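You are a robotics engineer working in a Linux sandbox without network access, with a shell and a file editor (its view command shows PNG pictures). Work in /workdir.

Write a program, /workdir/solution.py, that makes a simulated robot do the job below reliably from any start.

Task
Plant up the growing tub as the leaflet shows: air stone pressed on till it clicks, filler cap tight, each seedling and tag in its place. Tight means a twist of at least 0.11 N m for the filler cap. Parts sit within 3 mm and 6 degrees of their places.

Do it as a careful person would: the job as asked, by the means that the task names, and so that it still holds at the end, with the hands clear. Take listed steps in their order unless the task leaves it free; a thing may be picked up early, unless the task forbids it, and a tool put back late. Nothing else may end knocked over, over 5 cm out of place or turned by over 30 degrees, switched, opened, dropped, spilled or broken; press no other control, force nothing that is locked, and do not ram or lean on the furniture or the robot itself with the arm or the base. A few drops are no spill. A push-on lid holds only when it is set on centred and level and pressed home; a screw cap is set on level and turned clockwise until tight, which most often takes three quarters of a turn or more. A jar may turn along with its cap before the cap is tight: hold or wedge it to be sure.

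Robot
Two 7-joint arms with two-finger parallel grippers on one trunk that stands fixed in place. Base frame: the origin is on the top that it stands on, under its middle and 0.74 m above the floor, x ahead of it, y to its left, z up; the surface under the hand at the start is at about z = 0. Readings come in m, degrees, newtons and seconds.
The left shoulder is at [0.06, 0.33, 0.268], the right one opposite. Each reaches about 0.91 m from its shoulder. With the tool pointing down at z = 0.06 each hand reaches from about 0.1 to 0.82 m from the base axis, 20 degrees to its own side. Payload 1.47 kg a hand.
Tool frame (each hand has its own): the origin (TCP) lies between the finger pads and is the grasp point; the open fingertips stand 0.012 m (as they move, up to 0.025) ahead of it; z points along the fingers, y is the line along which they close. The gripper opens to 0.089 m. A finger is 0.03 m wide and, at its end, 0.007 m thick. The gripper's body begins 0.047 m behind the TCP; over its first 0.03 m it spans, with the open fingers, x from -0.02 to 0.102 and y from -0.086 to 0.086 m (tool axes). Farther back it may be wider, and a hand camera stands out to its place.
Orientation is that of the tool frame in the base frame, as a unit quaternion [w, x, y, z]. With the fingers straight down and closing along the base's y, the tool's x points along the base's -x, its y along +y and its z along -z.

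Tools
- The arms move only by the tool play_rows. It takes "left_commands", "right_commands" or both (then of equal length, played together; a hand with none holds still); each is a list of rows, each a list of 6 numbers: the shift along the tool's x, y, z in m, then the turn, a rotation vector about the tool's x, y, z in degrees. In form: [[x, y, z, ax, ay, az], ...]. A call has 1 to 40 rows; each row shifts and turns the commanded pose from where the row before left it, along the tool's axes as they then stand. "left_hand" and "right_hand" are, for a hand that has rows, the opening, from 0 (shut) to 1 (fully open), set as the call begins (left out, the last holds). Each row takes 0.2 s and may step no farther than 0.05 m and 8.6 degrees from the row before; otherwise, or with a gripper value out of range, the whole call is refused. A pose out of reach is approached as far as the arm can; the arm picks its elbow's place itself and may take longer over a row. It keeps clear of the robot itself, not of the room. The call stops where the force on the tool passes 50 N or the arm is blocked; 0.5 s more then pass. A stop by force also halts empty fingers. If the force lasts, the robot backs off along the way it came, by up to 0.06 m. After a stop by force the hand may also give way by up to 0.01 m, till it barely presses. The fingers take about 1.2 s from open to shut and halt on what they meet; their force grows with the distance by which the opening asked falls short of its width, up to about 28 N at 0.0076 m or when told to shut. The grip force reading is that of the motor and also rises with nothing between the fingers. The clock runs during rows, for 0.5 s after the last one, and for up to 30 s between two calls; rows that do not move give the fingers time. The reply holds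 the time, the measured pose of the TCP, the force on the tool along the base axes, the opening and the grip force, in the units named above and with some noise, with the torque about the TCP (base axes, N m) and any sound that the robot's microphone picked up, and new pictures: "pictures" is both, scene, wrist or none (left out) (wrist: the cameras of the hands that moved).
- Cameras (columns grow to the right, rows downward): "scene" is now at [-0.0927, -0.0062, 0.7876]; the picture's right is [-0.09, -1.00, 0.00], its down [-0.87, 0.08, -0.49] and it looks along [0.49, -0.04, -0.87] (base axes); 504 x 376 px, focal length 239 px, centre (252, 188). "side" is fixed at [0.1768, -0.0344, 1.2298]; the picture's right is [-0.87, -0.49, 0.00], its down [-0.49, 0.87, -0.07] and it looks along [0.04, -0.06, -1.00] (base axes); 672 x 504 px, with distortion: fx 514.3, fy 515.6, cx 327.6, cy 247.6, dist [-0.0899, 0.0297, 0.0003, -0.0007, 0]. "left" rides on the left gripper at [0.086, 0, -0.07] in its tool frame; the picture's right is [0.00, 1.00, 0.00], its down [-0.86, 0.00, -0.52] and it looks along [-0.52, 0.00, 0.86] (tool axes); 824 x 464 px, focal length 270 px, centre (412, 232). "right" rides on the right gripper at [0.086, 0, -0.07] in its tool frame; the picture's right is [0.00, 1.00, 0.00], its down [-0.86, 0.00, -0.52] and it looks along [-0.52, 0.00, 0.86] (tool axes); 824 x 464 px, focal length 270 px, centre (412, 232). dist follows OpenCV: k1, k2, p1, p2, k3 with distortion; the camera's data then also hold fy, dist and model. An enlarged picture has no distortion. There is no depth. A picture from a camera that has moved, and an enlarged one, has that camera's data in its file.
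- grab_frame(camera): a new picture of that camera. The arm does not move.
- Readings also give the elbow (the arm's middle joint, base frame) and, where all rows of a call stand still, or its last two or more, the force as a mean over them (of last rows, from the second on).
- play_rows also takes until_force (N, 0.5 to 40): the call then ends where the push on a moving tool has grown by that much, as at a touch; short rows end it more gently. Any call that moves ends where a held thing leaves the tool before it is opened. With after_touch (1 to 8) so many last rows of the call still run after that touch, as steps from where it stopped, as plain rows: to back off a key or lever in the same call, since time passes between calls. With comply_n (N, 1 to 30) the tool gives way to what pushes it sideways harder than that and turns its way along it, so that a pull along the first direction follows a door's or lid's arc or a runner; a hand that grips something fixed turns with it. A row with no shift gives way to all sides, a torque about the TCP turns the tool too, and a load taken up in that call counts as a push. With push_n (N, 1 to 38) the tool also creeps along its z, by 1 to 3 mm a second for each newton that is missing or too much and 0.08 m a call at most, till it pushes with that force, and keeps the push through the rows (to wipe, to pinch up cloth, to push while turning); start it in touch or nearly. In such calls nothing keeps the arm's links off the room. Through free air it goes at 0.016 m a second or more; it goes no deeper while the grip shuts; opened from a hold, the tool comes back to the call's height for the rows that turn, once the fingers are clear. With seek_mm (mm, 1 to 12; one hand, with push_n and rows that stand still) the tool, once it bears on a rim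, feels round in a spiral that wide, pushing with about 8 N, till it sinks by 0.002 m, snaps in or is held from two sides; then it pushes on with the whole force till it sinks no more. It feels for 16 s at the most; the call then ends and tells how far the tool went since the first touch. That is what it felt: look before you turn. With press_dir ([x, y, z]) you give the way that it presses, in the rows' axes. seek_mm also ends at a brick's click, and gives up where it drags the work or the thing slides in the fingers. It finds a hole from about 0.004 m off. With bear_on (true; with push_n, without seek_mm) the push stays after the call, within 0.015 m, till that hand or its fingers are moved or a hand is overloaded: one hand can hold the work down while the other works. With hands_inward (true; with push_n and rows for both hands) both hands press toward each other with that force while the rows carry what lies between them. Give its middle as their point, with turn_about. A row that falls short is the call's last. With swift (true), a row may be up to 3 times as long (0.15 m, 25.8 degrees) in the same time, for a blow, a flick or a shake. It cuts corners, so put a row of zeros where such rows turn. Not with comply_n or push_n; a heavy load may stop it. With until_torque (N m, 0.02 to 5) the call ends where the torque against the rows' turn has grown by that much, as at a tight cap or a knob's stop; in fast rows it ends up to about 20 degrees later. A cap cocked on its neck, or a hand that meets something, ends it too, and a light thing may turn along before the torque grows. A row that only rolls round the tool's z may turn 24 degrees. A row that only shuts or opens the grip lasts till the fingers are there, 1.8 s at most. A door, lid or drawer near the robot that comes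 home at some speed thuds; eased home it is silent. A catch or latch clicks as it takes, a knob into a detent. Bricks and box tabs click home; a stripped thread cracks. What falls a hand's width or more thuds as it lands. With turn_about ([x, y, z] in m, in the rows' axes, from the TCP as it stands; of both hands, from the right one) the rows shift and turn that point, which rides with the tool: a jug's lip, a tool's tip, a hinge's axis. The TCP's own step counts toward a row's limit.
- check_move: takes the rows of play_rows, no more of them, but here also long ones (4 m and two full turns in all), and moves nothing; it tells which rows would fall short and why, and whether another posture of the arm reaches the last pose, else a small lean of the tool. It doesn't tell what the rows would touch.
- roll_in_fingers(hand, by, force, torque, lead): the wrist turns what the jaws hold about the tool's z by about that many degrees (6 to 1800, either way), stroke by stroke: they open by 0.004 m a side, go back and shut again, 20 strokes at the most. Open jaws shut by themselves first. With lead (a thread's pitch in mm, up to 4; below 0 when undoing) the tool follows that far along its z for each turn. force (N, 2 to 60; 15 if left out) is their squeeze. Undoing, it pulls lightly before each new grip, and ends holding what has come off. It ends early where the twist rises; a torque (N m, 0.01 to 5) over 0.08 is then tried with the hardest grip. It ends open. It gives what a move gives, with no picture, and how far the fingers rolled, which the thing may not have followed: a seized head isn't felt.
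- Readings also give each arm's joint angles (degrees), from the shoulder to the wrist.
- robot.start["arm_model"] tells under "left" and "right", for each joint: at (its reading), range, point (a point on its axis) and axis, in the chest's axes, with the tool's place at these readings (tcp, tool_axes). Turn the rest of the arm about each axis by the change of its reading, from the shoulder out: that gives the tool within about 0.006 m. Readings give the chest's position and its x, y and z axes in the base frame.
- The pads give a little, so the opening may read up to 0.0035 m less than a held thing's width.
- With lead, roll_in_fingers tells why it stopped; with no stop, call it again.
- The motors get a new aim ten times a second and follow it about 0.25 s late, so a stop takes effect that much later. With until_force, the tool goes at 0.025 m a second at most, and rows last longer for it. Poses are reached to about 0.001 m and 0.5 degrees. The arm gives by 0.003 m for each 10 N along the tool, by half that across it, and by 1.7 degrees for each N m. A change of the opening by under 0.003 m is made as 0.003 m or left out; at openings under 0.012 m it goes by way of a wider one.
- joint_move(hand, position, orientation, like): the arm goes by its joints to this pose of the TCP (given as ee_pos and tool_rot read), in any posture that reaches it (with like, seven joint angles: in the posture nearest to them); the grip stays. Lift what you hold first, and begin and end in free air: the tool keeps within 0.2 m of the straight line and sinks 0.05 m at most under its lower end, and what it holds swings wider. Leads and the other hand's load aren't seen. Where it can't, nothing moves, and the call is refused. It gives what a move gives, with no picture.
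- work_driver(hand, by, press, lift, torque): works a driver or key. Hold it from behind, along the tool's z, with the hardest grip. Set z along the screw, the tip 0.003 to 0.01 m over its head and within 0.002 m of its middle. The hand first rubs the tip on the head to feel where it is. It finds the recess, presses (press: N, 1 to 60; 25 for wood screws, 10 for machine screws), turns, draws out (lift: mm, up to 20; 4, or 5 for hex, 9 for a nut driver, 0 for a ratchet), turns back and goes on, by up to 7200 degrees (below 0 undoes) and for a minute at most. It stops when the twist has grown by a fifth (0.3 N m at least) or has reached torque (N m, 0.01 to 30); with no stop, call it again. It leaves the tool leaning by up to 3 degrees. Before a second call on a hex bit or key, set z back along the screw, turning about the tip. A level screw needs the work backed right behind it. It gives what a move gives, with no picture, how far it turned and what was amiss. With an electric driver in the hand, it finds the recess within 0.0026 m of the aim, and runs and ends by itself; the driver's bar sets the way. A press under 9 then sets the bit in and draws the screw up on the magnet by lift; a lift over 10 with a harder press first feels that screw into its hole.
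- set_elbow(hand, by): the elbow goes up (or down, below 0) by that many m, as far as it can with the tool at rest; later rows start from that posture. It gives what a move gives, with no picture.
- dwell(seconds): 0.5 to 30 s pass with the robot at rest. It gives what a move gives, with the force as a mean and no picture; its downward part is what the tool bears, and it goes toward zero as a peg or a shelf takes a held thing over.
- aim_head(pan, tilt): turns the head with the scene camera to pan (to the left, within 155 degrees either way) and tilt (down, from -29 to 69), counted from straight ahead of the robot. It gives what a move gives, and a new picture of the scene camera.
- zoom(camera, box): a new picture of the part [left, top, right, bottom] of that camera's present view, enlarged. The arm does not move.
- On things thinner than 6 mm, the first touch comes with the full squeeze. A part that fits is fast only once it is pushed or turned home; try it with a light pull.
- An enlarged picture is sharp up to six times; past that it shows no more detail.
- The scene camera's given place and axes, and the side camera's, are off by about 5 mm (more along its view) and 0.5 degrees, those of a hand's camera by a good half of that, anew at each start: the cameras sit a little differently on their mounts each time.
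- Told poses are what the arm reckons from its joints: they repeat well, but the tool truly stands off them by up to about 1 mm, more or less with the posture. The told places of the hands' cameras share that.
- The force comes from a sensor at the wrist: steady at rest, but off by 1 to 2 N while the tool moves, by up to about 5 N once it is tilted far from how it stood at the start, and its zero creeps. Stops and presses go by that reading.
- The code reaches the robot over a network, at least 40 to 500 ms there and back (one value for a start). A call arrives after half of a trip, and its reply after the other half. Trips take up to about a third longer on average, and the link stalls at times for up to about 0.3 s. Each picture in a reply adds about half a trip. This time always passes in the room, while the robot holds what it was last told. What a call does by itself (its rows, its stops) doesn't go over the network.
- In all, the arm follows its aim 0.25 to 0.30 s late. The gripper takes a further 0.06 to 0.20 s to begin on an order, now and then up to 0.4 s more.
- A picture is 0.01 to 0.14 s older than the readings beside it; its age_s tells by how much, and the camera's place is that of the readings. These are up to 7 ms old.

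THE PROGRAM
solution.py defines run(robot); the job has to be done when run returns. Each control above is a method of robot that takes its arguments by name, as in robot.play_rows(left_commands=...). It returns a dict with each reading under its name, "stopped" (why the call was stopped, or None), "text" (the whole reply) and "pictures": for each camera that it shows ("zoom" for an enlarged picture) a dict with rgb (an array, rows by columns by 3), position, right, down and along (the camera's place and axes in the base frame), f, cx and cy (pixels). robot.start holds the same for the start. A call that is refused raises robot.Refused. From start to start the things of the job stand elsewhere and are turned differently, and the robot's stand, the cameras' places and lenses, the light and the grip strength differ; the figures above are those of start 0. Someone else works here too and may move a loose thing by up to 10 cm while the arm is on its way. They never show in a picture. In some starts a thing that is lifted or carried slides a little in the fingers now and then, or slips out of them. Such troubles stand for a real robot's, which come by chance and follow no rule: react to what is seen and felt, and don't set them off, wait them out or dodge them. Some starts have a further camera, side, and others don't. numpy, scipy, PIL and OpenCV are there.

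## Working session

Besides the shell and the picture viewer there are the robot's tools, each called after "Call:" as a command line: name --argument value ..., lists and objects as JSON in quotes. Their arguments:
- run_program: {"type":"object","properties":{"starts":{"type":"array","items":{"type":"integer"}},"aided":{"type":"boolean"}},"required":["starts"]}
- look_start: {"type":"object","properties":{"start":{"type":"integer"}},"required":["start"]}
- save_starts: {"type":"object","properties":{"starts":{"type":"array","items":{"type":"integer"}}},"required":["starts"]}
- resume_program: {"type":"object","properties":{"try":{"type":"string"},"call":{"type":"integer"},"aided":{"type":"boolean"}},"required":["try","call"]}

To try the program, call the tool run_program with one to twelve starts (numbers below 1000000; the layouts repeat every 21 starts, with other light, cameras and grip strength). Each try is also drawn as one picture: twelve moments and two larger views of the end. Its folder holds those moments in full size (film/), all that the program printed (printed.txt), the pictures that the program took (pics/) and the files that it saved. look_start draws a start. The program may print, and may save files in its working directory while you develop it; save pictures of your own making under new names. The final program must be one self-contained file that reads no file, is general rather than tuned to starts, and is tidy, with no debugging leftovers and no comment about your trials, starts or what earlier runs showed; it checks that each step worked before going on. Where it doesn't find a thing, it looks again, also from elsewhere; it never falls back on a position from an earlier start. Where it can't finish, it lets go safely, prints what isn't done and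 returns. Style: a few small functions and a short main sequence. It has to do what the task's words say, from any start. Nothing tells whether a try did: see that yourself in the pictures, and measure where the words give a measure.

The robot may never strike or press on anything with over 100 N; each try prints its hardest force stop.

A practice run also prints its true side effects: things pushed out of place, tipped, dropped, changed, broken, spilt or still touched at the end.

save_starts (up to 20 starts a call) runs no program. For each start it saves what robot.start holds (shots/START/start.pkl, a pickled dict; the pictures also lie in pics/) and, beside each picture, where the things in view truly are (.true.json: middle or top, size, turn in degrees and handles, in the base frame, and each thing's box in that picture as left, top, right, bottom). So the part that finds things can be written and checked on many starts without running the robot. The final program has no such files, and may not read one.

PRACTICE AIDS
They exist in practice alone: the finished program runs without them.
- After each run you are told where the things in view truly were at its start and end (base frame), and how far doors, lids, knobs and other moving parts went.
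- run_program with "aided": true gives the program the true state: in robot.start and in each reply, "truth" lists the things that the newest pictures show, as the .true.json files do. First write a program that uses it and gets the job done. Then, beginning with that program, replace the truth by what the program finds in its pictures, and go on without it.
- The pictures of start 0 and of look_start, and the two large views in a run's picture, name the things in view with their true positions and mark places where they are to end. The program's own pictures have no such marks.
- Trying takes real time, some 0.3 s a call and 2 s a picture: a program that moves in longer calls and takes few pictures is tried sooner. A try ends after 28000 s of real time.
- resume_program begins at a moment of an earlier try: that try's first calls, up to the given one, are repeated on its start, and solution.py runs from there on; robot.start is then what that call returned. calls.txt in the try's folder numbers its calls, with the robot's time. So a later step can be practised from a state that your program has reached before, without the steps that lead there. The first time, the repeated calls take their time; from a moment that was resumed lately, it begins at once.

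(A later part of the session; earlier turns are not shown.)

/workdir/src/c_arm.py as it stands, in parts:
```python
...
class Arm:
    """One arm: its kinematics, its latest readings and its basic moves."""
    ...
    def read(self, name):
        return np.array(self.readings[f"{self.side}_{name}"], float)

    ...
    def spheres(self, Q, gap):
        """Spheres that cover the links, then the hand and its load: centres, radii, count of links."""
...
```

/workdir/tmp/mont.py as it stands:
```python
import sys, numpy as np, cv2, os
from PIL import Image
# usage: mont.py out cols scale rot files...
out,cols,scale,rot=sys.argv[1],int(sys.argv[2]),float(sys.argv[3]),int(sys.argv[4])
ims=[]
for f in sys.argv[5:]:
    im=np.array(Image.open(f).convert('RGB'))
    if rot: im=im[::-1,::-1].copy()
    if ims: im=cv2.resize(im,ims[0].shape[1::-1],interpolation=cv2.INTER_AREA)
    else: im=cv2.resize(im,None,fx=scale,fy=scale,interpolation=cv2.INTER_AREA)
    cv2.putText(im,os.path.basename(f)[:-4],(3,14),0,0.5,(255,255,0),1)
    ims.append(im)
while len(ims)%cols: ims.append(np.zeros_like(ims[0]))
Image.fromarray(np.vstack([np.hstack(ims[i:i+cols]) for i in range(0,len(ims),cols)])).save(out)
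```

Call:
run_program --starts '[0,1,2,3,4,5,6,7,8,9,10,11]' --aided true

```text
start 0: the program ran to its end; ended at 27 s after 23 calls; force stops 0; side effects: none; picture: runs/011_start0/film.png
truly, at the start (base frame, m): growing tub middle [0.328, -0.049, 0.043], turned -99.0 degrees; tub lid middle [0.361, 0.358, 0.02], turned -96.0 degrees; green basil seedling middle [0.132, -0.205, 0.039], turned -134.0 degrees; control tag middle [0.458, -0.385, 0.046], turned -88.0 degrees; net pot middle [0.322, -0.328, 0.018], turned -133.0 degrees; green basil seedling middle [0.314, -0.457, 0.039], turned 106.0 degrees; experiment tag middle [0.454, -0.289, 0.046], turned -88.0 degrees; net pot middle [0.406, -0.521, 0.018], turned -78.0 degrees; purple basil seedling middle [0.527, -0.29, 0.039], turned 132.0 degrees; control tag middle [0.456, -0.337, 0.046], turned -88.0 degrees; net pot middle [0.584, -0.404, 0.018], turned 109.0 degrees; purple basil seedling middle [0.217, -0.289, 0.039], turned -162.0 degrees; experiment tag middle [0.46, -0.433, 0.046], turned -88.0 degrees; air stone middle [0.124, 0.02, 0.015], turned 170.0 degrees; filler cap middle [0.213, 0.353, 0.009], turned -175.0 degrees; tub leaflet middle [0.593, -0.021, 0.133], turned -93.0 degrees
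truly, at the end (base frame, m): growing tub middle [0.328, -0.049, 0.043], turned -99.0 degrees; tub lid middle [0.361, 0.358, 0.02], turned -96.0 degrees; net pot middle [0.138, -0.503, 0.018], turned -137.0 degrees; green basil seedling middle [0.132, -0.205, 0.039], turned -134.0 degrees; control tag middle [0.458, -0.385, 0.046], turned -88.0 degrees; net pot middle [0.322, -0.328, 0.018], turned -133.0 degrees; green basil seedling middle [0.314, -0.457, 0.039], turned 106.0 degrees; experiment tag middle [0.454, -0.289, 0.046], turned -88.0 degrees; net pot middle [0.406, -0.521, 0.018], turned -78.0 degrees; purple basil seedling middle [0.527, -0.29, 0.039], turned 132.0 degrees; control tag middle [0.456, -0.337, 0.046], turned -88.0 degrees; net pot middle [0.584, -0.404, 0.018], turned 109.0 degrees; purple basil seedling middle [0.217, -0.289, 0.039], turned -162.0 degrees; experiment tag middle [0.46, -0.433, 0.046], turned -88.0 degrees; air stone middle [0.124, 0.02, 0.015], turned 170.0 degrees; filler cap middle [0.213, 0.353, 0.009], turned -175.0 degrees
end -0.5559999999999996
left route 1 slack 0.043 [-50. -33.  -0. 120.   0.  73.  -0.]
right route 1 slack 0.043 [ 60. -33.  -0. 120.  -0.  73.  -0.]
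right route 1 slack 0.043 [ 35. -33.  -0. 120.  -0.  73.  -0.]
right route 1 slack 0.043 [ 10. -33.  -0. 120.  -0.  73.  -0.]
right route 1 slack 0.043 [-20. -33.  -0. 120.  -0.  73.  -0.]
right route 1 slack 0.043 [-20. -33.  -0. 120.  -0.  73.  -0.]
left route 1 slack 0.043 [ 60. -33.  -0. 120.   0.  73.  -0.]
left route 1 slack 0.043 [ 35. -33.  -0. 120.   0.  73.  -0.]
left route 1 slack 0.043 [ 10. -33.  -0. 120.   0.  73.  -0.]
left route 1 slack 0.043 [-20. -33.  -0. 120.   0.  73.  -0.]
left route 1 slack 0.043 [-50. -33.  -0. 120.   0.  73.  -0.]

start 1: the program ran to its end; ended at 38 s after 23 calls; force stops 0; side effects: none; picture: runs/011_start1/film.png
truly, at the start (base frame, m): growing tub middle [0.336, -0.268, 0.043], turned 68.0 degrees; tub lid middle [0.471, 0.109, 0.02], turned -62.0 degrees; net pot middle [0.359, -0.498, 0.018], turned -101.0 degrees; green basil seedling middle [0.293, -0.707, 0.039], turned -35.0 degrees; control tag middle [0.455, -0.674, 0.046], turned -90.0 degrees; net pot middle [0.098, -0.44, 0.018], turned 131.0 degrees; green basil seedling middle [0.185, -0.608, 0.039], turned -156.0 degrees; experiment tag middle [0.455, -0.578, 0.046], turned -90.0 degrees; net pot middle [0.323, -0.622, 0.018], turned 157.0 degrees; purple basil seedling middle [0.103, -0.713, 0.039], turned -120.0 degrees; control tag middle [0.455, -0.626, 0.046], turned -90.0 degrees; net pot middle [0.206, -0.792, 0.018], turned 145.0 degrees; purple basil seedling middle [0.624, -0.613, 0.039], turned -85.0 degrees; experiment tag middle [0.455, -0.722, 0.046], turned -90.0 degrees; air stone middle [0.271, 0.11, 0.015], turned -100.0 degrees; filler cap middle [0.095, 0.033, 0.009], turned 100.0 degrees
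truly, at the end (base frame, m): growing tub middle [0.336, -0.268, 0.043], turned 68.0 degrees; tub lid middle [0.471, 0.109, 0.02], turned -62.0 degrees; net pot middle [0.359, -0.498, 0.018], turned -101.0 degrees; green basil seedling middle [0.293, -0.707, 0.039], turned -35.0 degrees; control tag middle [0.455, -0.674, 0.046], turned -90.0 degrees; net pot middle [0.098, -0.44, 0.018], turned 131.0 degrees; green basil seedling middle [0.185, -0.608, 0.039], turned -156.0 degrees; experiment tag middle [0.455, -0.578, 0.046], turned -90.0 degrees; net pot middle [0.323, -0.622, 0.018], turned 157.0 degrees; purple basil seedling middle [0.103, -0.713, 0.039], turned -120.0 degrees; control tag middle [0.455, -0.626, 0.046], turned -90.0 degrees; net pot middle [0.206, -0.792, 0.018], turned 145.0 degrees; purple basil seedling middle [0.624, -0.613, 0.039], turned -85.0 degrees; experiment tag middle [0.455, -0.722, 0.046], turned -90.0 degrees; air stone middle [0.271, 0.11, 0.015], turned -100.0 degrees; filler cap middle [0.095, 0.033, 0.009], turned 100.0 degrees
end -0.8519999999999999
left route 1 slack 0.043 [-50. -33.  -0. 120.   0.  73.  -0.]
right route 1 slack 0.043 [ 60. -33.   0. 120.  -0.  73.   0.]
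right route 1 slack 0.043 [ 35. -33.   0. 120.  -0.  73.   0.]
right route 1 slack 0.043 [ 10. -33.   0. 120.  -0.  73.   0.]
right route 1 slack 0.043 [-20. -33.   0. 120.  -0.  73.   0.]
right route 1 slack 0.043 [-50. -33.   0. 120.  -0.  73.   0.]
left route 1 slack 0.043 [ 60. -33.  -0. 120.   0.  73.  -0.]
left route 1 slack 0.043 [ 35. -33.  -0. 120.   0.  73.  -0.]
left route 1 slack 0.043 [ 10. -33.  -0. 120.   0.  73.  -0.]
left route 1 slack 0.043 [-20. -33.  -0. 120.   0.  73.  -0.]
left route 1 slack 0.043 [-50. -33.  -0. 120.   0.  73.  -0.]

start 2: the program ran to its end; ended at 35 s after 23 calls; force stops 0; side effects: none; picture: runs/011_start2/film.png
truly, at the start (base frame, m): growing tub middle [0.332, 0.065, 0.043], turned -171.0 degrees; tub lid middle [0.414, 0.385, 0.02], turned -178.0 degrees; net pot middle [0.193, -0.115, 0.018], turned 179.0 degrees; green basil seedling middle [0.264, -0.385, 0.039], turned 26.0 degrees; control tag middle [0.455, -0.374, 0.046], turned -90.0 degrees; net pot middle [0.357, -0.243, 0.018], turned 84.0 degrees; green basil seedling middle [0.334, -0.163, 0.039], turned -154.0 degrees; experiment tag middle [0.455, -0.278, 0.046], turned -90.0 degrees; net pot middle [0.176, -0.354, 0.018], turned 7.0 degrees; purple basil seedling middle [0.397, -0.318, 0.039], turned -28.0 degrees; control tag middle [0.455, -0.326, 0.046], turned -90.0 degrees; net pot middle [0.162, -0.231, 0.018], turned -148.0 degrees; purple basil seedling middle [0.633, -0.319, 0.039], turned 118.0 degrees; experiment tag middle [0.455, -0.422, 0.046], turned -90.0 degrees; air stone middle [0.255, 0.253, 0.015], turned 107.0 degrees; filler cap middle [0.165, 0.256, 0.009], turned -153.0 degrees
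truly, at the end (base frame, m): growing tub middle [0.332, 0.065, 0.043], turned -171.0 degrees; tub lid middle [0.414, 0.385, 0.02], turned -178.0 degrees; net pot middle [0.193, -0.115, 0.018], turned 179.0 degrees; green basil seedling middle [0.264, -0.385, 0.039], turned 26.0 degrees; control tag middle [0.455, -0.374, 0.046], turned -90.0 degrees; net pot middle [0.357, -0.243, 0.018], turned 84.0 degrees; green basil seedling middle [0.334, -0.163, 0.039], turned -154.0 degrees; experiment tag middle [0.455, -0.278, 0.046], turned -90.0 degrees; net pot middle [0.176, -0.354, 0.018], turned 7.0 degrees; purple basil seedling middle [0.397, -0.318, 0.039], turned -28.0 degrees; control tag middle [0.455, -0.326, 0.046], turned -90.0 degrees; net pot middle [0.162, -0.231, 0.018], turned -148.0 degrees; purple basil seedling middle [0.633, -0.319, 0.039], turned 118.0 degrees; experiment tag middle [0.455, -0.422, 0.046], turned -90.0 degrees; air stone middle [0.255, 0.253, 0.015], turned 107.0 degrees; filler cap middle [0.165, 0.256, 0.009], turned -153.0 degrees
end -0.5479999999999996
left route 1 slack 0.043 [-50. -33.  -0. 120.  -0.  73.  -0.]
right route 1 slack 0.043 [ 60. -33.   0. 120.   0.  73.   0.]
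right route 1 slack 0.043 [ 35. -33.   0. 120.   0.  73.   0.]
right route 1 slack 0.043 [ 10. -33.   0. 120.   0.  73.   0.]
right route 1 slack 0.041 [-20. -33.   0. 120.   0.  73.   0.]
right route 1 slack 0.041 [-20. -33.   0. 120.   0.  73.   0.]
left route 1 slack 0.043 [ 60. -33.  -0. 120.  -0.  73.  -0.]
left route 1 slack 0.043 [ 35. -33.  -0. 120.  -0.  73.  -0.]
left route 1 slack 0.043 [ 10. -33.  -0. 120.  -0.  73.  -0.]
left route 1 slack 0.043 [-20. -33.  -0. 120.  -0.  73.  -0.]
left route 1 slack 0.043 [-50. -33.  -0. 120.  -0.  73.  -0.]

start 3: the program ran to its end; ended at 34 s after 23 calls; force stops 0; side effects: none; picture: runs/011_start3/film.png
truly, at the start (base frame, m): growing tub middle [0.312, -0.239, 0.043], turned 176.0 degrees; tub lid middle [0.391, 0.065, 0.02], turned -93.0 degrees; net pot middle [0.523, -0.737, 0.018], turned 129.0 degrees; green basil seedling middle [0.192, -0.682, 0.039], turned -75.0 degrees; control tag middle [0.413, -0.672, 0.046], turned -61.0 degrees; net pot middle [0.032, -0.566, 0.018], turned -82.0 degrees; green basil seedling middle [0.288, -0.605, 0.039], turned -164.0 degrees; experiment tag middle [0.366, -0.588, 0.046], turned -61.0 degrees; net pot middle [0.369, -0.445, 0.018], turned 76.0 degrees; purple basil seedling middle [0.568, -0.572, 0.039], turned -143.0 degrees; control tag middle [0.389, -0.63, 0.046], turned -61.0 degrees; net pot middle [0.062, -0.779, 0.018], turned -116.0 degrees; purple basil seedling middle [0.262, -0.388, 0.039], turned -135.0 degrees; experiment tag middle [0.436, -0.714, 0.046], turned -61.0 degrees; air stone middle [0.229, -0.004, 0.015], turned 135.0 degrees; filler cap middle [0.049, -0.149, 0.009], turned -123.0 degrees
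truly, at the end (base frame, m): growing tub middle [0.312, -0.239, 0.043], turned 176.0 degrees; tub lid middle [0.391, 0.065, 0.02], turned -93.0 degrees; net pot middle [0.523, -0.737, 0.018], turned 129.0 degrees; green basil seedling middle [0.192, -0.682, 0.039], turned -75.0 degrees; control tag middle [0.413, -0.672, 0.046], turned -61.0 degrees; net pot middle [0.032, -0.566, 0.018], turned -82.0 degrees; green basil seedling middle [0.288, -0.605, 0.039], turned -164.0 degrees; experiment tag middle [0.366, -0.588, 0.046], turned -61.0 degrees; net pot middle [0.369, -0.445, 0.018], turned 76.0 degrees; purple basil seedling middle [0.568, -0.572, 0.039], turned -143.0 degrees; control tag middle [0.389, -0.63, 0.046], turned -61.0 degrees; net pot middle [0.062, -0.779, 0.018], turned -116.0 degrees; purple basil seedling middle [0.262, -0.388, 0.039], turned -135.0 degrees; experiment tag middle [0.436, -0.714, 0.046], turned -61.0 degrees; air stone middle [0.229, -0.004, 0.015], turned 135.0 degrees; filler cap middle [0.049, -0.149, 0.009], turned -123.0 degrees
end -0.8559999999999999
left route 1 slack 0.043 [-50. -33.   0. 120.  -0.  73.  -0.]
right route 1 slack 0.043 [ 60. -33.   0. 120.   0.  73.   0.]
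right route 1 slack 0.043 [ 35. -33.   0. 120.   0.  73.   0.]
right route 1 slack 0.043 [ 10. -33.   0. 120.   0.  73.   0.]
right route 1 slack 0.043 [-20. -33.   0. 120.   0.  73.   0.]
right route 1 slack 0.043 [-50. -33.   0. 120.   0.  73.   0.]
left route 1 slack 0.043 [ 60. -33.   0. 120.  -0.  73.  -0.]
left route 1 slack 0.043 [ 35. -33.   0. 120.  -0.  73.  -0.]
left route 1 slack 0.043 [ 10. -33.   0. 120.  -0.  73.  -0.]
left route 1 slack 0.043 [-20. -33.   0. 120.  -0.  73.  -0.]
left route 1 slack 0.043 [-50. -33.   0. 120.  -0.  73.  -0.]

start 4: the program ran to its end; ended at 23 s after 17 calls; force stops 0; side effects: none; picture: runs/011_start4/film.png
truly, at the start (base frame, m): growing tub middle [0.288, 0.142, 0.043], turned -96.0 degrees; tub lid middle [0.494, 0.447, 0.02], turned -19.0 degrees; net pot middle [0.549, -0.236, 0.018], turned -111.0 degrees; green basil seedling middle [0.332, -0.187, 0.039], turned -87.0 degrees; control tag middle [0.457, -0.273, 0.046], turned -94.0 degrees; net pot middle [0.183, -0.147, 0.018], turned 15.0 degrees; green basil seedling middle [0.618, -0.328, 0.039], turned 73.0 degrees; experiment tag middle [0.464, -0.178, 0.046], turned -94.0 degrees; net pot middle [0.063, -0.223, 0.018], turned -167.0 degrees; purple basil seedling middle [0.135, 0.023, 0.039], turned 82.0 degrees; control tag middle [0.46, -0.225, 0.046], turned -94.0 degrees; net pot middle [0.292, -0.387, 0.018], turned 107.0 degrees; purple basil seedling middle [0.332, -0.279, 0.039], turned -125.0 degrees; experiment tag middle [0.453, -0.321, 0.046], turned -94.0 degrees; air stone middle [0.438, 0.196, 0.015], turned -171.0 degrees; filler cap middle [0.279, 0.524, 0.009], turned -128.0 degrees
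truly, at the end (base frame, m): growing tub middle [0.288, 0.142, 0.043], turned -96.0 degrees; tub lid middle [0.494, 0.447, 0.02], turned -19.0 degrees; net pot middle [0.549, -0.236, 0.018], turned -111.0 degrees; green basil seedling middle [0.332, -0.187, 0.039], turned -87.0 degrees; control tag middle [0.457, -0.273, 0.046], turned -94.0 degrees; net pot middle [0.183, -0.147, 0.018], turned 15.0 degrees; green basil seedling middle [0.618, -0.328, 0.039], turned 73.0 degrees; experiment tag middle [0.464, -0.178, 0.046], turned -94.0 degrees; net pot middle [0.063, -0.223, 0.018], turned -167.0 degrees; purple basil seedling middle [0.135, 0.023, 0.039], turned 82.0 degrees; control tag middle [0.46, -0.225, 0.046], turned -94.0 degrees; net pot middle [0.292, -0.387, 0.018], turned 107.0 degrees; purple basil seedling middle [0.332, -0.279, 0.039], turned -125.0 degrees; experiment tag middle [0.453, -0.321, 0.046], turned -94.0 degrees; air stone middle [0.438, 0.196, 0.015], turned -171.0 degrees; filler cap middle [0.279, 0.524, 0.009], turned -128.0 degrees
end -0.4479999999999995
left route 1 slack 0.043 [-50. -33.   0. 120.   0.  73.   0.]
right route 1 slack 0.008 [ 10. -33.  -0. 120.  -0.  73.  -0.]
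right route 1 slack 0.043 [ -0. -33.  -0. 120.  -0.  73.  -0.]
left route 1 slack 0.043 [ 60. -33.   0. 120.   0.  73.   0.]
left route 1 slack 0.043 [ 35. -33.   0. 120.   0.  73.   0.]
left route 1 slack 0.043 [ 10. -33.   0. 120.   0.  73.   0.]
left route 1 slack 0.043 [-20. -33.   0. 120.   0.  73.   0.]
left route 1 slack 0.043 [-50. -33.   0. 120.   0.  73.   0.]

start 5: the program ran to its end; ended at 8 s after 4 calls; force stops 1, the hardest at 75 N; side effects: none; picture: runs/011_start5/film.png
truly, at the start (base frame, m): growing tub middle [0.272, -0.127, 0.043], turned -1.0 degrees; tub lid middle [0.434, 0.297, 0.02], turned 99.0 degrees; net pot middle [0.189, -0.366, 0.018], turned 170.0 degrees; green basil seedling middle [0.325, -0.588, 0.039], turned 89.0 degrees; control tag middle [0.451, -0.49, 0.046], turned -90.0 degrees; net pot middle [0.291, -0.487, 0.018], turned 71.0 degrees; green basil seedling middle [0.45, -0.618, 0.039], turned 28.0 degrees; experiment tag middle [0.451, -0.394, 0.046], turned -90.0 degrees; net pot middle [0.136, -0.493, 0.018], turned -14.0 degrees; purple basil seedling middle [0.386, -0.587, 0.039], turned -102.0 degrees; control tag middle [0.451, -0.442, 0.046], turned -90.0 degrees; net pot middle [0.252, -0.586, 0.018], turned 152.0 degrees; purple basil seedling middle [0.299, -0.357, 0.039], turned 86.0 degrees; experiment tag middle [0.451, -0.538, 0.046], turned -90.0 degrees; air stone middle [0.315, 0.087, 0.015], turned 0.0 degrees; filler cap middle [0.179, 0.084, 0.009], turned 102.0 degrees
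truly, at the end (base frame, m): growing tub middle [0.272, -0.127, 0.043], turned -1.0 degrees; tub lid middle [0.434, 0.297, 0.02], turned 99.0 degrees; net pot middle [0.189, -0.366, 0.018], turned 170.0 degrees; green basil seedling middle [0.325, -0.588, 0.039], turned 89.0 degrees; control tag middle [0.451, -0.49, 0.046], turned -90.0 degrees; net pot middle [0.291, -0.487, 0.018], turned 71.0 degrees; green basil seedling middle [0.45, -0.618, 0.039], turned 28.0 degrees; experiment tag middle [0.451, -0.394, 0.046], turned -90.0 degrees; net pot middle [0.136, -0.493, 0.018], turned -14.0 degrees; purple basil seedling middle [0.386, -0.587, 0.039], turned -102.0 degrees; control tag middle [0.451, -0.442, 0.046], turned -90.0 degrees; net pot middle [0.252, -0.586, 0.018], turned 152.0 degrees; purple basil seedling middle [0.299, -0.357, 0.039], turned 86.0 degrees; experiment tag middle [0.451, -0.538, 0.046], turned -90.0 degrees; air stone middle [0.315, 0.087, 0.015], turned 0.0 degrees; filler cap middle [0.179, 0.084, 0.009], turned 102.0 degrees
end -0.6519999999999997
left route 1 slack 0.043 [-50. -33.  -0. 120.   0.  73.  -0.]
right route 1 slack -0.03 [ 60. -33.   0. 120.  -0.  73.   0.]
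     [4] t=8.1 joint_move stopped (right hand): the force on the tool passed its limit at 75 N (the readings are from after the stop); t []
Traceback (most recent call last):
  File "solution.py", line 275, in run
    try: _run(Rec(robot))
         ~~~~^^^^^^^^^^^^
  File "solution.py", line 249, in run
    room.travel(arm, q); arm.call('grab_frame', camera=arm.side)
    ~~~~~~~~~~~^^^^^^^^
  File "solution.py", line 231, in travel
    for q in route: arm.swing(q)
                    ~~~~~~~~~^^^
  File "solution.py", line 195, in swing
    raise Setback(f"the {self.side} arm was stopped on its way")
<run_path>.Setback: the right arm was stopped on its way
Traceback (most recent call last):
  File "solution.py", line 275, in run
    try: _run(Rec(robot))
         ~~~~^^^^^^^^^^^^
  File "solution.py", line 249, in run
    room.travel(arm, q); arm.call('grab_frame', camera=arm.side)
    ~~~~~~~~~~~^^^^^^^^
  File "solution.py", line 231, in travel
    for q in route: arm.swing(q)
                    ~~~~~~~~~^^^
  File "solution.py", line 195, in swing
    raise Setback(f"the {self.side} arm was stopped on its way")
<run_path>.Setback: the right arm was stopped on its way

start 6: the program ran to its end; ended at 27 s after 17 calls; force stops 0; side effects: none; picture: runs/011_start6/film.png
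truly, at the start (base frame, m): growing tub middle [0.357, 0.061, 0.043], turned 92.0 degrees; tub lid middle [0.396, 0.435, 0.02], turned 170.0 degrees; net pot middle [0.539, -0.252, 0.018], turned -154.0 degrees; green basil seedling middle [0.144, -0.048, 0.039], turned 175.0 degrees; control tag middle [0.455, -0.274, 0.046], turned -90.0 degrees; net pot middle [0.181, -0.164, 0.018], turned 91.0 degrees; green basil seedling middle [0.285, -0.211, 0.039], turned 65.0 degrees; experiment tag middle [0.455, -0.178, 0.046], turned -90.0 degrees; net pot middle [0.338, -0.304, 0.018], turned 46.0 degrees; purple basil seedling middle [0.238, -0.276, 0.039], turned -18.0 degrees; control tag middle [0.455, -0.226, 0.046], turned -90.0 degrees; net pot middle [0.052, -0.198, 0.018], turned -6.0 degrees; purple basil seedling middle [0.237, -0.347, 0.039], turned -67.0 degrees; experiment tag middle [0.455, -0.322, 0.046], turned -90.0 degrees; air stone middle [0.132, 0.407, 0.015], turned -145.0 degrees; filler cap middle [0.156, 0.215, 0.009], turned 18.0 degrees
truly, at the end (base frame, m): growing tub middle [0.357, 0.061, 0.043], turned 92.0 degrees; tub lid middle [0.396, 0.435, 0.02], turned 170.0 degrees; net pot middle [0.539, -0.252, 0.018], turned -154.0 degrees; green basil seedling middle [0.144, -0.048, 0.039], turned 175.0 degrees; control tag middle [0.455, -0.274, 0.046], turned -90.0 degrees; net pot middle [0.181, -0.164, 0.018], turned 91.0 degrees; green basil seedling middle [0.285, -0.211, 0.039], turned 65.0 degrees; experiment tag middle [0.455, -0.178, 0.046], turned -90.0 degrees; net pot middle [0.338, -0.304, 0.018], turned 46.0 degrees; purple basil seedling middle [0.238, -0.276, 0.039], turned -18.0 degrees; control tag middle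 [0.455, -0.226, 0.046], turned -90.0 degrees; net pot middle [0.052, -0.198, 0.018], turned -6.0 degrees; purple basil seedling middle [0.237, -0.347, 0.039], turned -67.0 degrees; experiment tag middle [0.455, -0.322, 0.046], turned -90.0 degrees; air stone middle [0.132, 0.407, 0.015], turned -145.0 degrees; filler cap middle [0.156, 0.215, 0.009], turned 18.0 degrees
end -0.4519999999999995
left route 1 slack 0.043 [-50. -33.  -0. 120.  -0.  73.  -0.]
right route 1 slack 0.037 [ 10. -33.   0. 120.  -0.  73.  -0.]
right route 1 slack 0.043 [ -0. -33.   0. 120.  -0.  73.  -0.]
left route 1 slack 0.043 [ 60. -33.  -0. 120.  -0.  73.  -0.]
left route 1 slack 0.043 [ 35. -33.  -0. 120.  -0.  73.  -0.]
left route 1 slack 0.043 [ 10. -33.  -0. 120.  -0.  73.  -0.]
left route 1 slack 0.043 [-20. -33.  -0. 120.  -0.  73.  -0.]
left route 1 slack 0.043 [-50. -33.  -0. 120.  -0.  73.  -0.]

start 7: the program ran to its end; ended at 34 s after 23 calls; force stops 0; side effects: none; picture: runs/011_start7/film.png
truly, at the start (base frame, m): growing tub middle [0.242, -0.285, 0.043], turned 86.0 degrees; tub lid middle [0.398, 0.072, 0.02], turned -8.0 degrees; net pot middle [0.159, -0.802, 0.018], turned 123.0 degrees; green basil seedling middle [0.358, -0.721, 0.039], turned 12.0 degrees; control tag middle [0.455, -0.674, 0.046], turned -90.0 degrees; net pot middle [0.139, -0.549, 0.018], turned -163.0 degrees; green basil seedling middle [0.181, -0.707, 0.039], turned 168.0 degrees; experiment tag middle [0.455, -0.578, 0.046], turned -90.0 degrees; net pot middle [0.302, -0.559, 0.018], turned -122.0 degrees; purple basil seedling middle [0.278, -0.66, 0.039], turned -149.0 degrees; control tag middle [0.455, -0.626, 0.046], turned -90.0 degrees; net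 pot middle [0.589, -0.754, 0.018], turned -62.0 degrees; purple basil seedling middle [0.443, -0.478, 0.039], turned 112.0 degrees; experiment tag middle [0.455, -0.722, 0.046], turned -90.0 degrees; air stone middle [0.068, -0.141, 0.015], turned 144.0 degrees; filler cap middle [0.132, -0.064, 0.009], turned 114.0 degrees
truly, at the end (base frame, m): growing tub middle [0.242, -0.285, 0.043], turned 86.0 degrees; tub lid middle [0.398, 0.072, 0.02], turned -8.0 degrees; net pot middle [0.159, -0.802, 0.018], turned 123.0 degrees; green basil seedling middle [0.358, -0.721, 0.039], turned 12.0 degrees; control tag middle [0.455, -0.674, 0.046], turned -90.0 degrees; net pot middle [0.139, -0.549, 0.018], turned -163.0 degrees; green basil seedling middle [0.181, -0.707, 0.039], turned 168.0 degrees; experiment tag middle [0.455, -0.578, 0.046], turned -90.0 degrees; net pot middle [0.302, -0.559, 0.018], turned -122.0 degrees; purple basil seedling middle [0.278, -0.66, 0.039], turned -149.0 degrees; control tag middle [0.455, -0.626, 0.046], turned -90.0 degrees; net pot middle [0.589, -0.754, 0.018], turned -62.0 degrees; purple basil seedling middle [0.443, -0.478, 0.039], turned 112.0 degrees; experiment tag middle [0.455, -0.722, 0.046], turned -90.0 degrees; air stone middle [0.068, -0.141, 0.015], turned 144.0 degrees; filler cap middle [0.132, -0.064, 0.009], turned 114.0 degrees
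end -0.8599999999999999
left route 1 slack 0.043 [-50. -33.  -0. 120.   0.  73.  -0.]
right route 1 slack 0.043 [ 60. -33.  -0. 120.   0.  73.  -0.]
right route 1 slack 0.043 [ 35. -33.  -0. 120.   0.  73.  -0.]
right route 1 slack 0.043 [ 10. -33.  -0. 120.   0.  73.  -0.]
right route 1 slack 0.043 [-20. -33.  -0. 120.   0.  73.  -0.]
right route 1 slack 0.043 [-50. -33.  -0. 120.   0.  73.  -0.]
left route 1 slack 0.043 [ 60. -33.  -0. 120.   0.  73.  -0.]
left route 1 slack 0.043 [ 35. -33.  -0. 120.   0.  73.  -0.]
left route 1 slack 0.043 [ 10. -33.  -0. 120.   0.  73.  -0.]
left route 1 slack 0.043 [-20. -33.  -0. 120.   0.  73.  -0.]
left route 1 slack 0.043 [-50. -33.  -0. 120.   0.  73.  -0.]

start 8: the program ran to its end; ended at 8 s after 4 calls; force stops 1, the hardest at 52 N; side effects: none; picture: runs/011_start8/film.png
truly, at the start (base frame, m): growing tub middle [0.228, -0.089, 0.043], turned 69.0 degrees; tub lid middle [0.383, 0.263, 0.02], turned -89.0 degrees; net pot middle [0.421, -0.075, 0.018], turned -92.0 degrees; green basil seedling middle [0.456, -0.334, 0.039], turned -49.0 degrees; control tag middle [0.469, -0.497, 0.046], turned -104.0 degrees; net pot middle [0.306, -0.579, 0.018], turned 159.0 degrees; green basil seedling middle [0.189, -0.319, 0.039], turned -58.0 degrees; experiment tag middle [0.492, -0.404, 0.046], turned -104.0 degrees; net pot middle [0.167, -0.428, 0.018], turned -122.0 degrees; purple basil seedling middle [0.383, -0.584, 0.039], turned 10.0 degrees; control tag middle [0.481, -0.45, 0.046], turned -104.0 degrees; net pot middle [0.278, -0.476, 0.018], turned 152.0 degrees; purple basil seedling middle [0.273, -0.312, 0.039], turned -23.0 degrees; experiment tag middle [0.458, -0.544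, 0.046], turned -104.0 degrees; air stone middle [0.156, 0.175, 0.015], turned 108.0 degrees; filler cap middle [0.204, 0.272, 0.009], turned 144.0 degrees
truly, at the end (base frame, m): growing tub middle [0.228, -0.089, 0.043], turned 69.0 degrees; tub lid middle [0.383, 0.263, 0.02], turned -89.0 degrees; net pot middle [0.421, -0.075, 0.018], turned -92.0 degrees; green basil seedling middle [0.456, -0.334, 0.039], turned -49.0 degrees; control tag middle [0.469, -0.497, 0.046], turned -104.0 degrees; net pot middle [0.306, -0.579, 0.018], turned 159.0 degrees; green basil seedling middle [0.189, -0.319, 0.039], turned -58.0 degrees; experiment tag middle [0.492, -0.404, 0.046], turned -104.0 degrees; net pot middle [0.167, -0.428, 0.018], turned -122.0 degrees; purple basil seedling middle [0.383, -0.584, 0.039], turned 10.0 degrees; control tag middle [0.481, -0.45, 0.046], turned -104.0 degrees; net pot middle [0.278, -0.476, 0.018], turned 152.0 degrees; purple basil seedling middle [0.273, -0.312, 0.039], turned -23.0 degrees; experiment tag middle [0.458, -0.544, 0.046], turned -104.0 degrees; air stone middle [0.156, 0.175, 0.015], turned 108.0 degrees; filler cap middle [0.204, 0.272, 0.009], turned 144.0 degrees
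end -0.6479999999999997
left route 1 slack 0.043 [-50. -33.  -0. 120.  -0.  73.  -0.]
right route 1 slack -0.034 [ 60. -33.  -0. 120.   0.  73.  -0.]
     [4] t=7.9 joint_move stopped (right hand): the force on the tool passed its limit at 52 N (the readings are from after the stop); t []
Traceback (most recent call last):
  File "solution.py", line 275, in run
    try: _run(Rec(robot))
         ~~~~^^^^^^^^^^^^
  File "solution.py", line 249, in run
    room.travel(arm, q); arm.call('grab_frame', camera=arm.side)
    ~~~~~~~~~~~^^^^^^^^
  File "solution.py", line 231, in travel
    for q in route: arm.swing(q)
                    ~~~~~~~~~^^^
  File "solution.py", line 195, in swing
    raise Setback(f"the {self.side} arm was stopped on its way")
<run_path>.Setback: the right arm was stopped on its way
Traceback (most recent call last):
  File "solution.py", line 275, in run
    try: _run(Rec(robot))
         ~~~~^^^^^^^^^^^^
  File "solution.py", line 249, in run
    room.travel(arm, q); arm.call('grab_frame', camera=arm.side)
    ~~~~~~~~~~~^^^^^^^^
  File "solution.py", line 231, in travel
    for q in route: arm.swing(q)
                    ~~~~~~~~~^^^
  File "solution.py", line 195, in swing
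    raise Setback(f"the {self.side} arm was stopped on its way")
<run_path>.Setback: the right arm was stopped on its way

start 9: the program ran to its end; ended at 31 s after 23 calls; force stops 0; side effects: none; picture: runs/011_start9/film.png
truly, at the start (base frame, m): growing tub middle [0.28, -0.109, 0.043], turned -137.0 degrees; tub lid middle [0.424, 0.225, 0.02], turned -170.0 degrees; net pot middle [0.053, -0.449, 0.018], turned 118.0 degrees; green basil seedling middle [0.617, -0.51, 0.039], turned 152.0 degrees; control tag middle [0.447, -0.575, 0.046], turned -93.0 degrees; net pot middle [0.206, -0.391, 0.018], turned 158.0 degrees; green basil seedling middle [0.364, -0.7, 0.039], turned 107.0 degrees; experiment tag middle [0.453, -0.479, 0.046], turned -93.0 degrees; net pot middle [0.081, -0.561, 0.018], turned 22.0 degrees; purple basil seedling middle [0.354, -0.36, 0.039], turned -154.0 degrees; control tag middle [0.45, -0.527, 0.046], turned -93.0 degrees; net pot middle [0.192, -0.599, 0.018], turned -170.0 degrees; purple basil seedling middle [0.331, -0.579, 0.039], turned 42.0 degrees; experiment tag middle [0.444, -0.623, 0.046], turned -93.0 degrees; air stone middle [0.172, 0.235, 0.015], turned 94.0 degrees; filler cap middle [0.216, 0.132, 0.009], turned 118.0 degrees
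truly, at the end (base frame, m): growing tub middle [0.28, -0.109, 0.043], turned -137.0 degrees; tub lid middle [0.424, 0.225, 0.02], turned -170.0 degrees; net pot middle [0.053, -0.449, 0.018], turned 118.0 degrees; green basil seedling middle [0.617, -0.51, 0.039], turned 152.0 degrees; control tag middle [0.447, -0.575, 0.046], turned -93.0 degrees; net pot middle [0.206, -0.391, 0.018], turned 158.0 degrees; green basil seedling middle [0.364, -0.7, 0.039], turned 107.0 degrees; experiment tag middle [0.453, -0.479, 0.046], turned -93.0 degrees; net pot middle [0.081, -0.561, 0.018], turned 22.0 degrees; purple basil seedling middle [0.354, -0.36, 0.039], turned -154.0 degrees; control tag middle [0.45, -0.527, 0.046], turned -93.0 degrees; net pot middle [0.192, -0.599, 0.018], turned -170.0 degrees; purple basil seedling middle [0.331, -0.579, 0.039], turned 42.0 degrees; experiment tag middle [0.444, -0.623, 0.046], turned -93.0 degrees; air stone middle [0.172, 0.235, 0.015], turned 94.0 degrees; filler cap middle [0.216, 0.132, 0.009], turned 118.0 degrees
end -0.7519999999999998
left route 1 slack 0.043 [-50. -33.  -0. 120.   0.  73.  -0.]
right route 1 slack 0.043 [ 60. -33.  -0. 120.  -0.  73.  -0.]
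right route 1 slack 0.043 [ 35. -33.  -0. 120.  -0.  73.  -0.]
right route 1 slack 0.043 [ 10. -33.  -0. 120.  -0.  73.  -0.]
right route 1 slack 0.043 [-20. -33.  -0. 120.  -0.  73.  -0.]
right route 1 slack 0.043 [-50. -33.  -0. 120.  -0.  73.  -0.]
left route 1 slack 0.043 [ 60. -33.  -0. 120.   0.  73.  -0.]
left route 1 slack 0.043 [ 35. -33.  -0. 120.   0.  73.  -0.]
left route 1 slack 0.043 [ 10. -33.  -0. 120.   0.  73.  -0.]
left route 1 slack 0.043 [-20. -33.  -0. 120.   0.  73.  -0.]
left route 1 slack 0.043 [-50. -33.  -0. 120.   0.  73.  -0.]

start 10: the program ran to its end; ended at 29 s after 23 calls; force stops 0; side effects: none; picture: runs/011_start10/film.png
truly, at the start (base frame, m): growing tub middle [0.263, 0.034, 0.043], turned 171.0 degrees; tub lid middle [0.492, 0.4, 0.02], turned 21.0 degrees; net pot middle [0.255, -0.222, 0.018], turned 100.0 degrees; green basil seedling middle [0.56, -0.31, 0.039], turned -118.0 degrees; control tag middle [0.456, -0.386, 0.046], turned -88.0 degrees; net pot middle [0.033, -0.118, 0.018], turned 148.0 degrees; green basil seedling middle [0.295, -0.14, 0.039], turned 164.0 degrees; experiment tag middle [0.453, -0.29, 0.046], turned -88.0 degrees; net pot middle [0.361, -0.337, 0.018], turned -91.0 degrees; purple basil seedling middle [0.385, -0.255, 0.039], turned -130.0 degrees; control tag middle [0.454, -0.338, 0.046], turned -88.0 degrees; net pot middle [0.206, -0.387, 0.018], turned -24.0 degrees; purple basil seedling middle [0.295, -0.378, 0.039], turned -125.0 degrees; experiment tag middle [0.457, -0.434, 0.046], turned -88.0 degrees; air stone middle [0.251, 0.287, 0.015], turned 109.0 degrees; filler cap middle [0.126, 0.23, 0.009], turned 33.0 degrees
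truly, at the end (base frame, m): growing tub middle [0.263, 0.034, 0.043], turned 171.0 degrees; tub lid middle [0.492, 0.4, 0.02], turned 21.0 degrees; net pot middle [0.255, -0.222, 0.018], turned 100.0 degrees; green basil seedling middle [0.56, -0.31, 0.039], turned -118.0 degrees; control tag middle [0.456, -0.386, 0.046], turned -88.0 degrees; net pot middle [0.033, -0.118, 0.018], turned 148.0 degrees; green basil seedling middle [0.295, -0.14, 0.039], turned 164.0 degrees; experiment tag middle [0.453, -0.29, 0.046], turned -88.0 degrees; net pot middle [0.361, -0.337, 0.018], turned -91.0 degrees; purple basil seedling middle [0.385, -0.255, 0.039], turned -130.0 degrees; control tag middle [0.454, -0.338, 0.046], turned -88.0 degrees; net pot middle [0.206, -0.387, 0.018], turned -24.0 degrees; purple basil seedling middle [0.295, -0.378, 0.039], turned -125.0 degrees; experiment tag middle [0.457, -0.434, 0.046], turned -88.0 degrees; air stone middle [0.251, 0.287, 0.015], turned 109.0 degrees; filler cap middle [0.126, 0.23, 0.009], turned 33.0 degrees
end -0.5519999999999996
left route 1 slack 0.043 [-50. -33.  -0. 120.   0.  73.   0.]
right route 1 slack 0.043 [ 60. -33.  -0. 120.  -0.  73.  -0.]
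right route 1 slack 0.043 [ 35. -33.  -0. 120.  -0.  73.  -0.]
right route 1 slack 0.043 [ 10. -33.  -0. 120.  -0.  73.  -0.]
right route 1 slack 0.043 [-20. -33.  -0. 120.  -0.  73.  -0.]
right route 1 slack 0.043 [-20. -33.  -0. 120.  -0.  73.  -0.]
left route 1 slack 0.043 [ 60. -33.  -0. 120.   0.  73.   0.]
left route 1 slack 0.043 [ 35. -33.  -0. 120.   0.  73.   0.]
left route 1 slack 0.043 [ 10. -33.  -0. 120.   0.  73.   0.]
left route 1 slack 0.043 [-20. -33.  -0. 120.   0.  73.   0.]
left route 1 slack 0.043 [-50. -33.  -0. 120.   0.  73.   0.]

start 11: the program ran to its end; ended at 34 s after 23 calls; force stops 0; side effects: none; picture: runs/011_start11/film.png
truly, at the start (base frame, m): growing tub middle [0.289, -0.289, 0.043], turned -88.0 degrees; tub lid middle [0.43, 0.082, 0.02], turned -153.0 degrees; net pot middle [0.263, -0.561, 0.018], turned 103.0 degrees; green basil seedling middle [0.309, -0.49, 0.039], turned -52.0 degrees; control tag middle [0.428, -0.674, 0.046], turned -96.0 degrees; net pot middle [0.523, -0.646, 0.018], turned 141.0 degrees; green basil seedling middle [0.293, -0.762, 0.039], turned 82.0 degrees; experiment tag middle [0.438, -0.578, 0.046], turned -96.0 degrees; net pot middle [0.095, -0.534, 0.018], turned -78.0 degrees; purple basil seedling middle [0.347, -0.583, 0.039], turned -118.0 degrees; control tag middle [0.433, -0.626, 0.046], turned -96.0 degrees; net pot middle [0.529, -0.735, 0.018], turned 17.0 degrees; purple basil seedling middle [0.449, -0.22, 0.039], turned 136.0 degrees; experiment tag middle [0.424, -0.721, 0.046], turned -96.0 degrees; air stone middle [0.171, -0.081, 0.015], turned -177.0 degrees; filler cap middle [0.169, 0.007, 0.009], turned -34.0 degrees
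truly, at the end (base frame, m): growing tub middle [0.289, -0.289, 0.043], turned -88.0 degrees; tub lid middle [0.43, 0.082, 0.02], turned -153.0 degrees; net pot middle [0.263, -0.561, 0.018], turned 103.0 degrees; green basil seedling middle [0.309, -0.49, 0.039], turned -52.0 degrees; control tag middle [0.428, -0.674, 0.046], turned -96.0 degrees; net pot middle [0.523, -0.646, 0.018], turned 141.0 degrees; green basil seedling middle [0.293, -0.762, 0.039], turned 82.0 degrees; experiment tag middle [0.438, -0.578, 0.046], turned -96.0 degrees; net pot middle [0.095, -0.534, 0.018], turned -78.0 degrees; purple basil seedling middle [0.347, -0.583, 0.039], turned -118.0 degrees; control tag middle [0.433, -0.626, 0.046], turned -96.0 degrees; net pot middle [0.529, -0.735, 0.018], turned 17.0 degrees; purple basil seedling middle [0.449, -0.22, 0.039], turned 136.0 degrees; experiment tag middle [0.424, -0.721, 0.046], turned -96.0 degrees; air stone middle [0.171, -0.081, 0.015], turned -177.0 degrees; filler cap middle [0.169, 0.007, 0.009], turned -34.0 degrees
end -0.8479999999999999
left route 1 slack 0.043 [-50. -33.  -0. 120.   0.  73.  -0.]
right route 1 slack 0.043 [ 60. -33.   0. 120.   0.  73.   0.]
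right route 1 slack 0.043 [ 35. -33.   0. 120.   0.  73.   0.]
right route 1 slack 0.043 [ 10. -33.   0. 120.   0.  73.   0.]
right route 1 slack 0.043 [-20. -33.   0. 120.   0.  73.   0.]
right route 1 slack 0.043 [-50. -33.   0. 120.   0.  73.   0.]
left route 1 slack 0.043 [ 60. -33.  -0. 120.   0.  73.  -0.]
left route 1 slack 0.043 [ 35. -33.  -0. 120.   0.  73.  -0.]
left route 1 slack 0.043 [ 10. -33.  -0. 120.   0.  73.  -0.]
left route 1 slack 0.043 [-20. -33.  -0. 120.   0.  73.  -0.]
left route 1 slack 0.043 [-50. -33.  -0. 120.   0.  73.  -0.]
```

```bash
cd /workdir; cat > tmp/logs.py <<'EOF'
import pickle, cv2, numpy as np, glob
def load(d):
    L=pickle.load(open(glob.glob(f'/workdir/runs/{d}/log.pkl')[0],'rb'))
    for n,kw,r in L:
        for p in r.get('pictures',{}).values():
            if p['rgb'].ndim<3: p['rgb']=cv2.imdecode(p['rgb'],1)
    return L
EOF
python - <<'EOF'
import sys; sys.path.insert(0,'/workdir/tmp'); sys.path.insert(0,'/workdir')
from logs import *; import solution as S, types
for s in (5,8):
    L=load(f'011_start{s}')
    for n,kw,r in L[2:]: print(n,r['right_ee_pos'],r['right_joint angles'],r['right_contact_force'],r['right_ft_torque'],r['right_tool_rot'])
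    print(L[-1][2]['stopped'])
    a=S.Arm(types.SimpleNamespace(start=L[0][2]),'right',L[-1][2]); c,rad,_=a.spheres(a.read('joint angles')[None],.089); y=c[0,:,1]-rad; i=np.argsort(y)[:4]; print(i,c[0,i].round(3),y[i].round(3))
EOF
ls runs/011_start5/film; python tmp/mont.py tmp/m.png 3 1 0 runs/011_start5/film/*[0]0*.png runs/011_start5/film/*1[01]*.png runs/011_start8/film/*[0]0*.png runs/011_start8/film/*1[01]*.png
```

```text
play_rows [0.0667, -0.6238, 0.3801] [-80.3, -34.6, -5.5, 122.7, -3.2, 91.8, 94.9] [-0.1, 0.0, -0.1] [0.0, -0.01, 0.0] [-0.001, -0.002, 1.0, 0.0]
joint_move [0.0667, -0.6238, 0.3799] [-80.3, -34.6, -5.5, 122.7, -3.2, 91.8, 94.9] [0.0, -0.1, -0.1] [0.01, 0.0, 0.0] [-0.001, -0.002, 1.0, 0.0]
joint_move [0.1137, -0.6186, 0.3831] [-66.2, -34.2, -9.1, 121.5, -4.6, 93.1, 85.4] [-0.2, 0.0, 0.0] [-0.02, -0.02, 0.02] [0.003, -0.181, 0.984, 0.007]
stopped (right hand): the force on the tool passed its limit at 75 N (the readings are from after the stop); the commanded pose is now the measured one
[32 33 31 30] [[ 0.138 -0.688  0.446]
 [ 0.124 -0.653  0.483]
 [ 0.131 -0.669  0.42 ]
 [ 0.123 -0.67   0.4  ]] [-0.714 -0.695 -0.688 -0.679]
play_rows [0.0662, -0.624, 0.38] [-84.5, -34.5, -2.8, 122.8, -1.6, 91.6, 93.1] [-0.1, 0.1, -0.4] [-0.01, 0.0, 0.0] [0.0, 0.0, 1.0, -0.001]
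joint_move [0.0662, -0.624, 0.3798] [-84.5, -34.5, -2.8, 122.8, -1.6, 91.6, 93.1] [0.0, 0.1, -0.4] [-0.02, 0.01, 0.0] [0.0, 0.0, 1.0, -0.001]
joint_move [0.1125, -0.6133, 0.3896] [-72.1, -35.4, -4.6, 121.7, -2.9, 93.3, 82.2] [1.0, 0.8, -0.6] [-0.11, 0.14, 0.01] [-0.002, -0.188, 0.982, -0.002]
stopped (right hand): the force on the tool passed its limit at 52 N (the readings are from after the stop); the commanded pose is now the measured one
[32 33 31 29] [[ 0.14  -0.68   0.454]
 [ 0.126 -0.645  0.49 ]
 [ 0.132 -0.662  0.427]
 [ 0.124 -0.664  0.394]] [-0.706 -0.687 -0.681 -0.673]
00_0s.png
01_0s.png
02_0s.png
03_6s.png
04_6s.png
05_6s.png
06_6s.png
07_6s.png
08_6s.png
09_8s.png
10_8s.png
11_8s.png
```

```bash
cd /workdir; python tmp/mont.py tmp/m.png 2 1.4 0 runs/011_start5/film/00_0s.png runs/011_start5/film/11_8s.png runs/011_start8/film/00_0s.png runs/011_start8/film/11_8s.png
```

```text
(no output)
```

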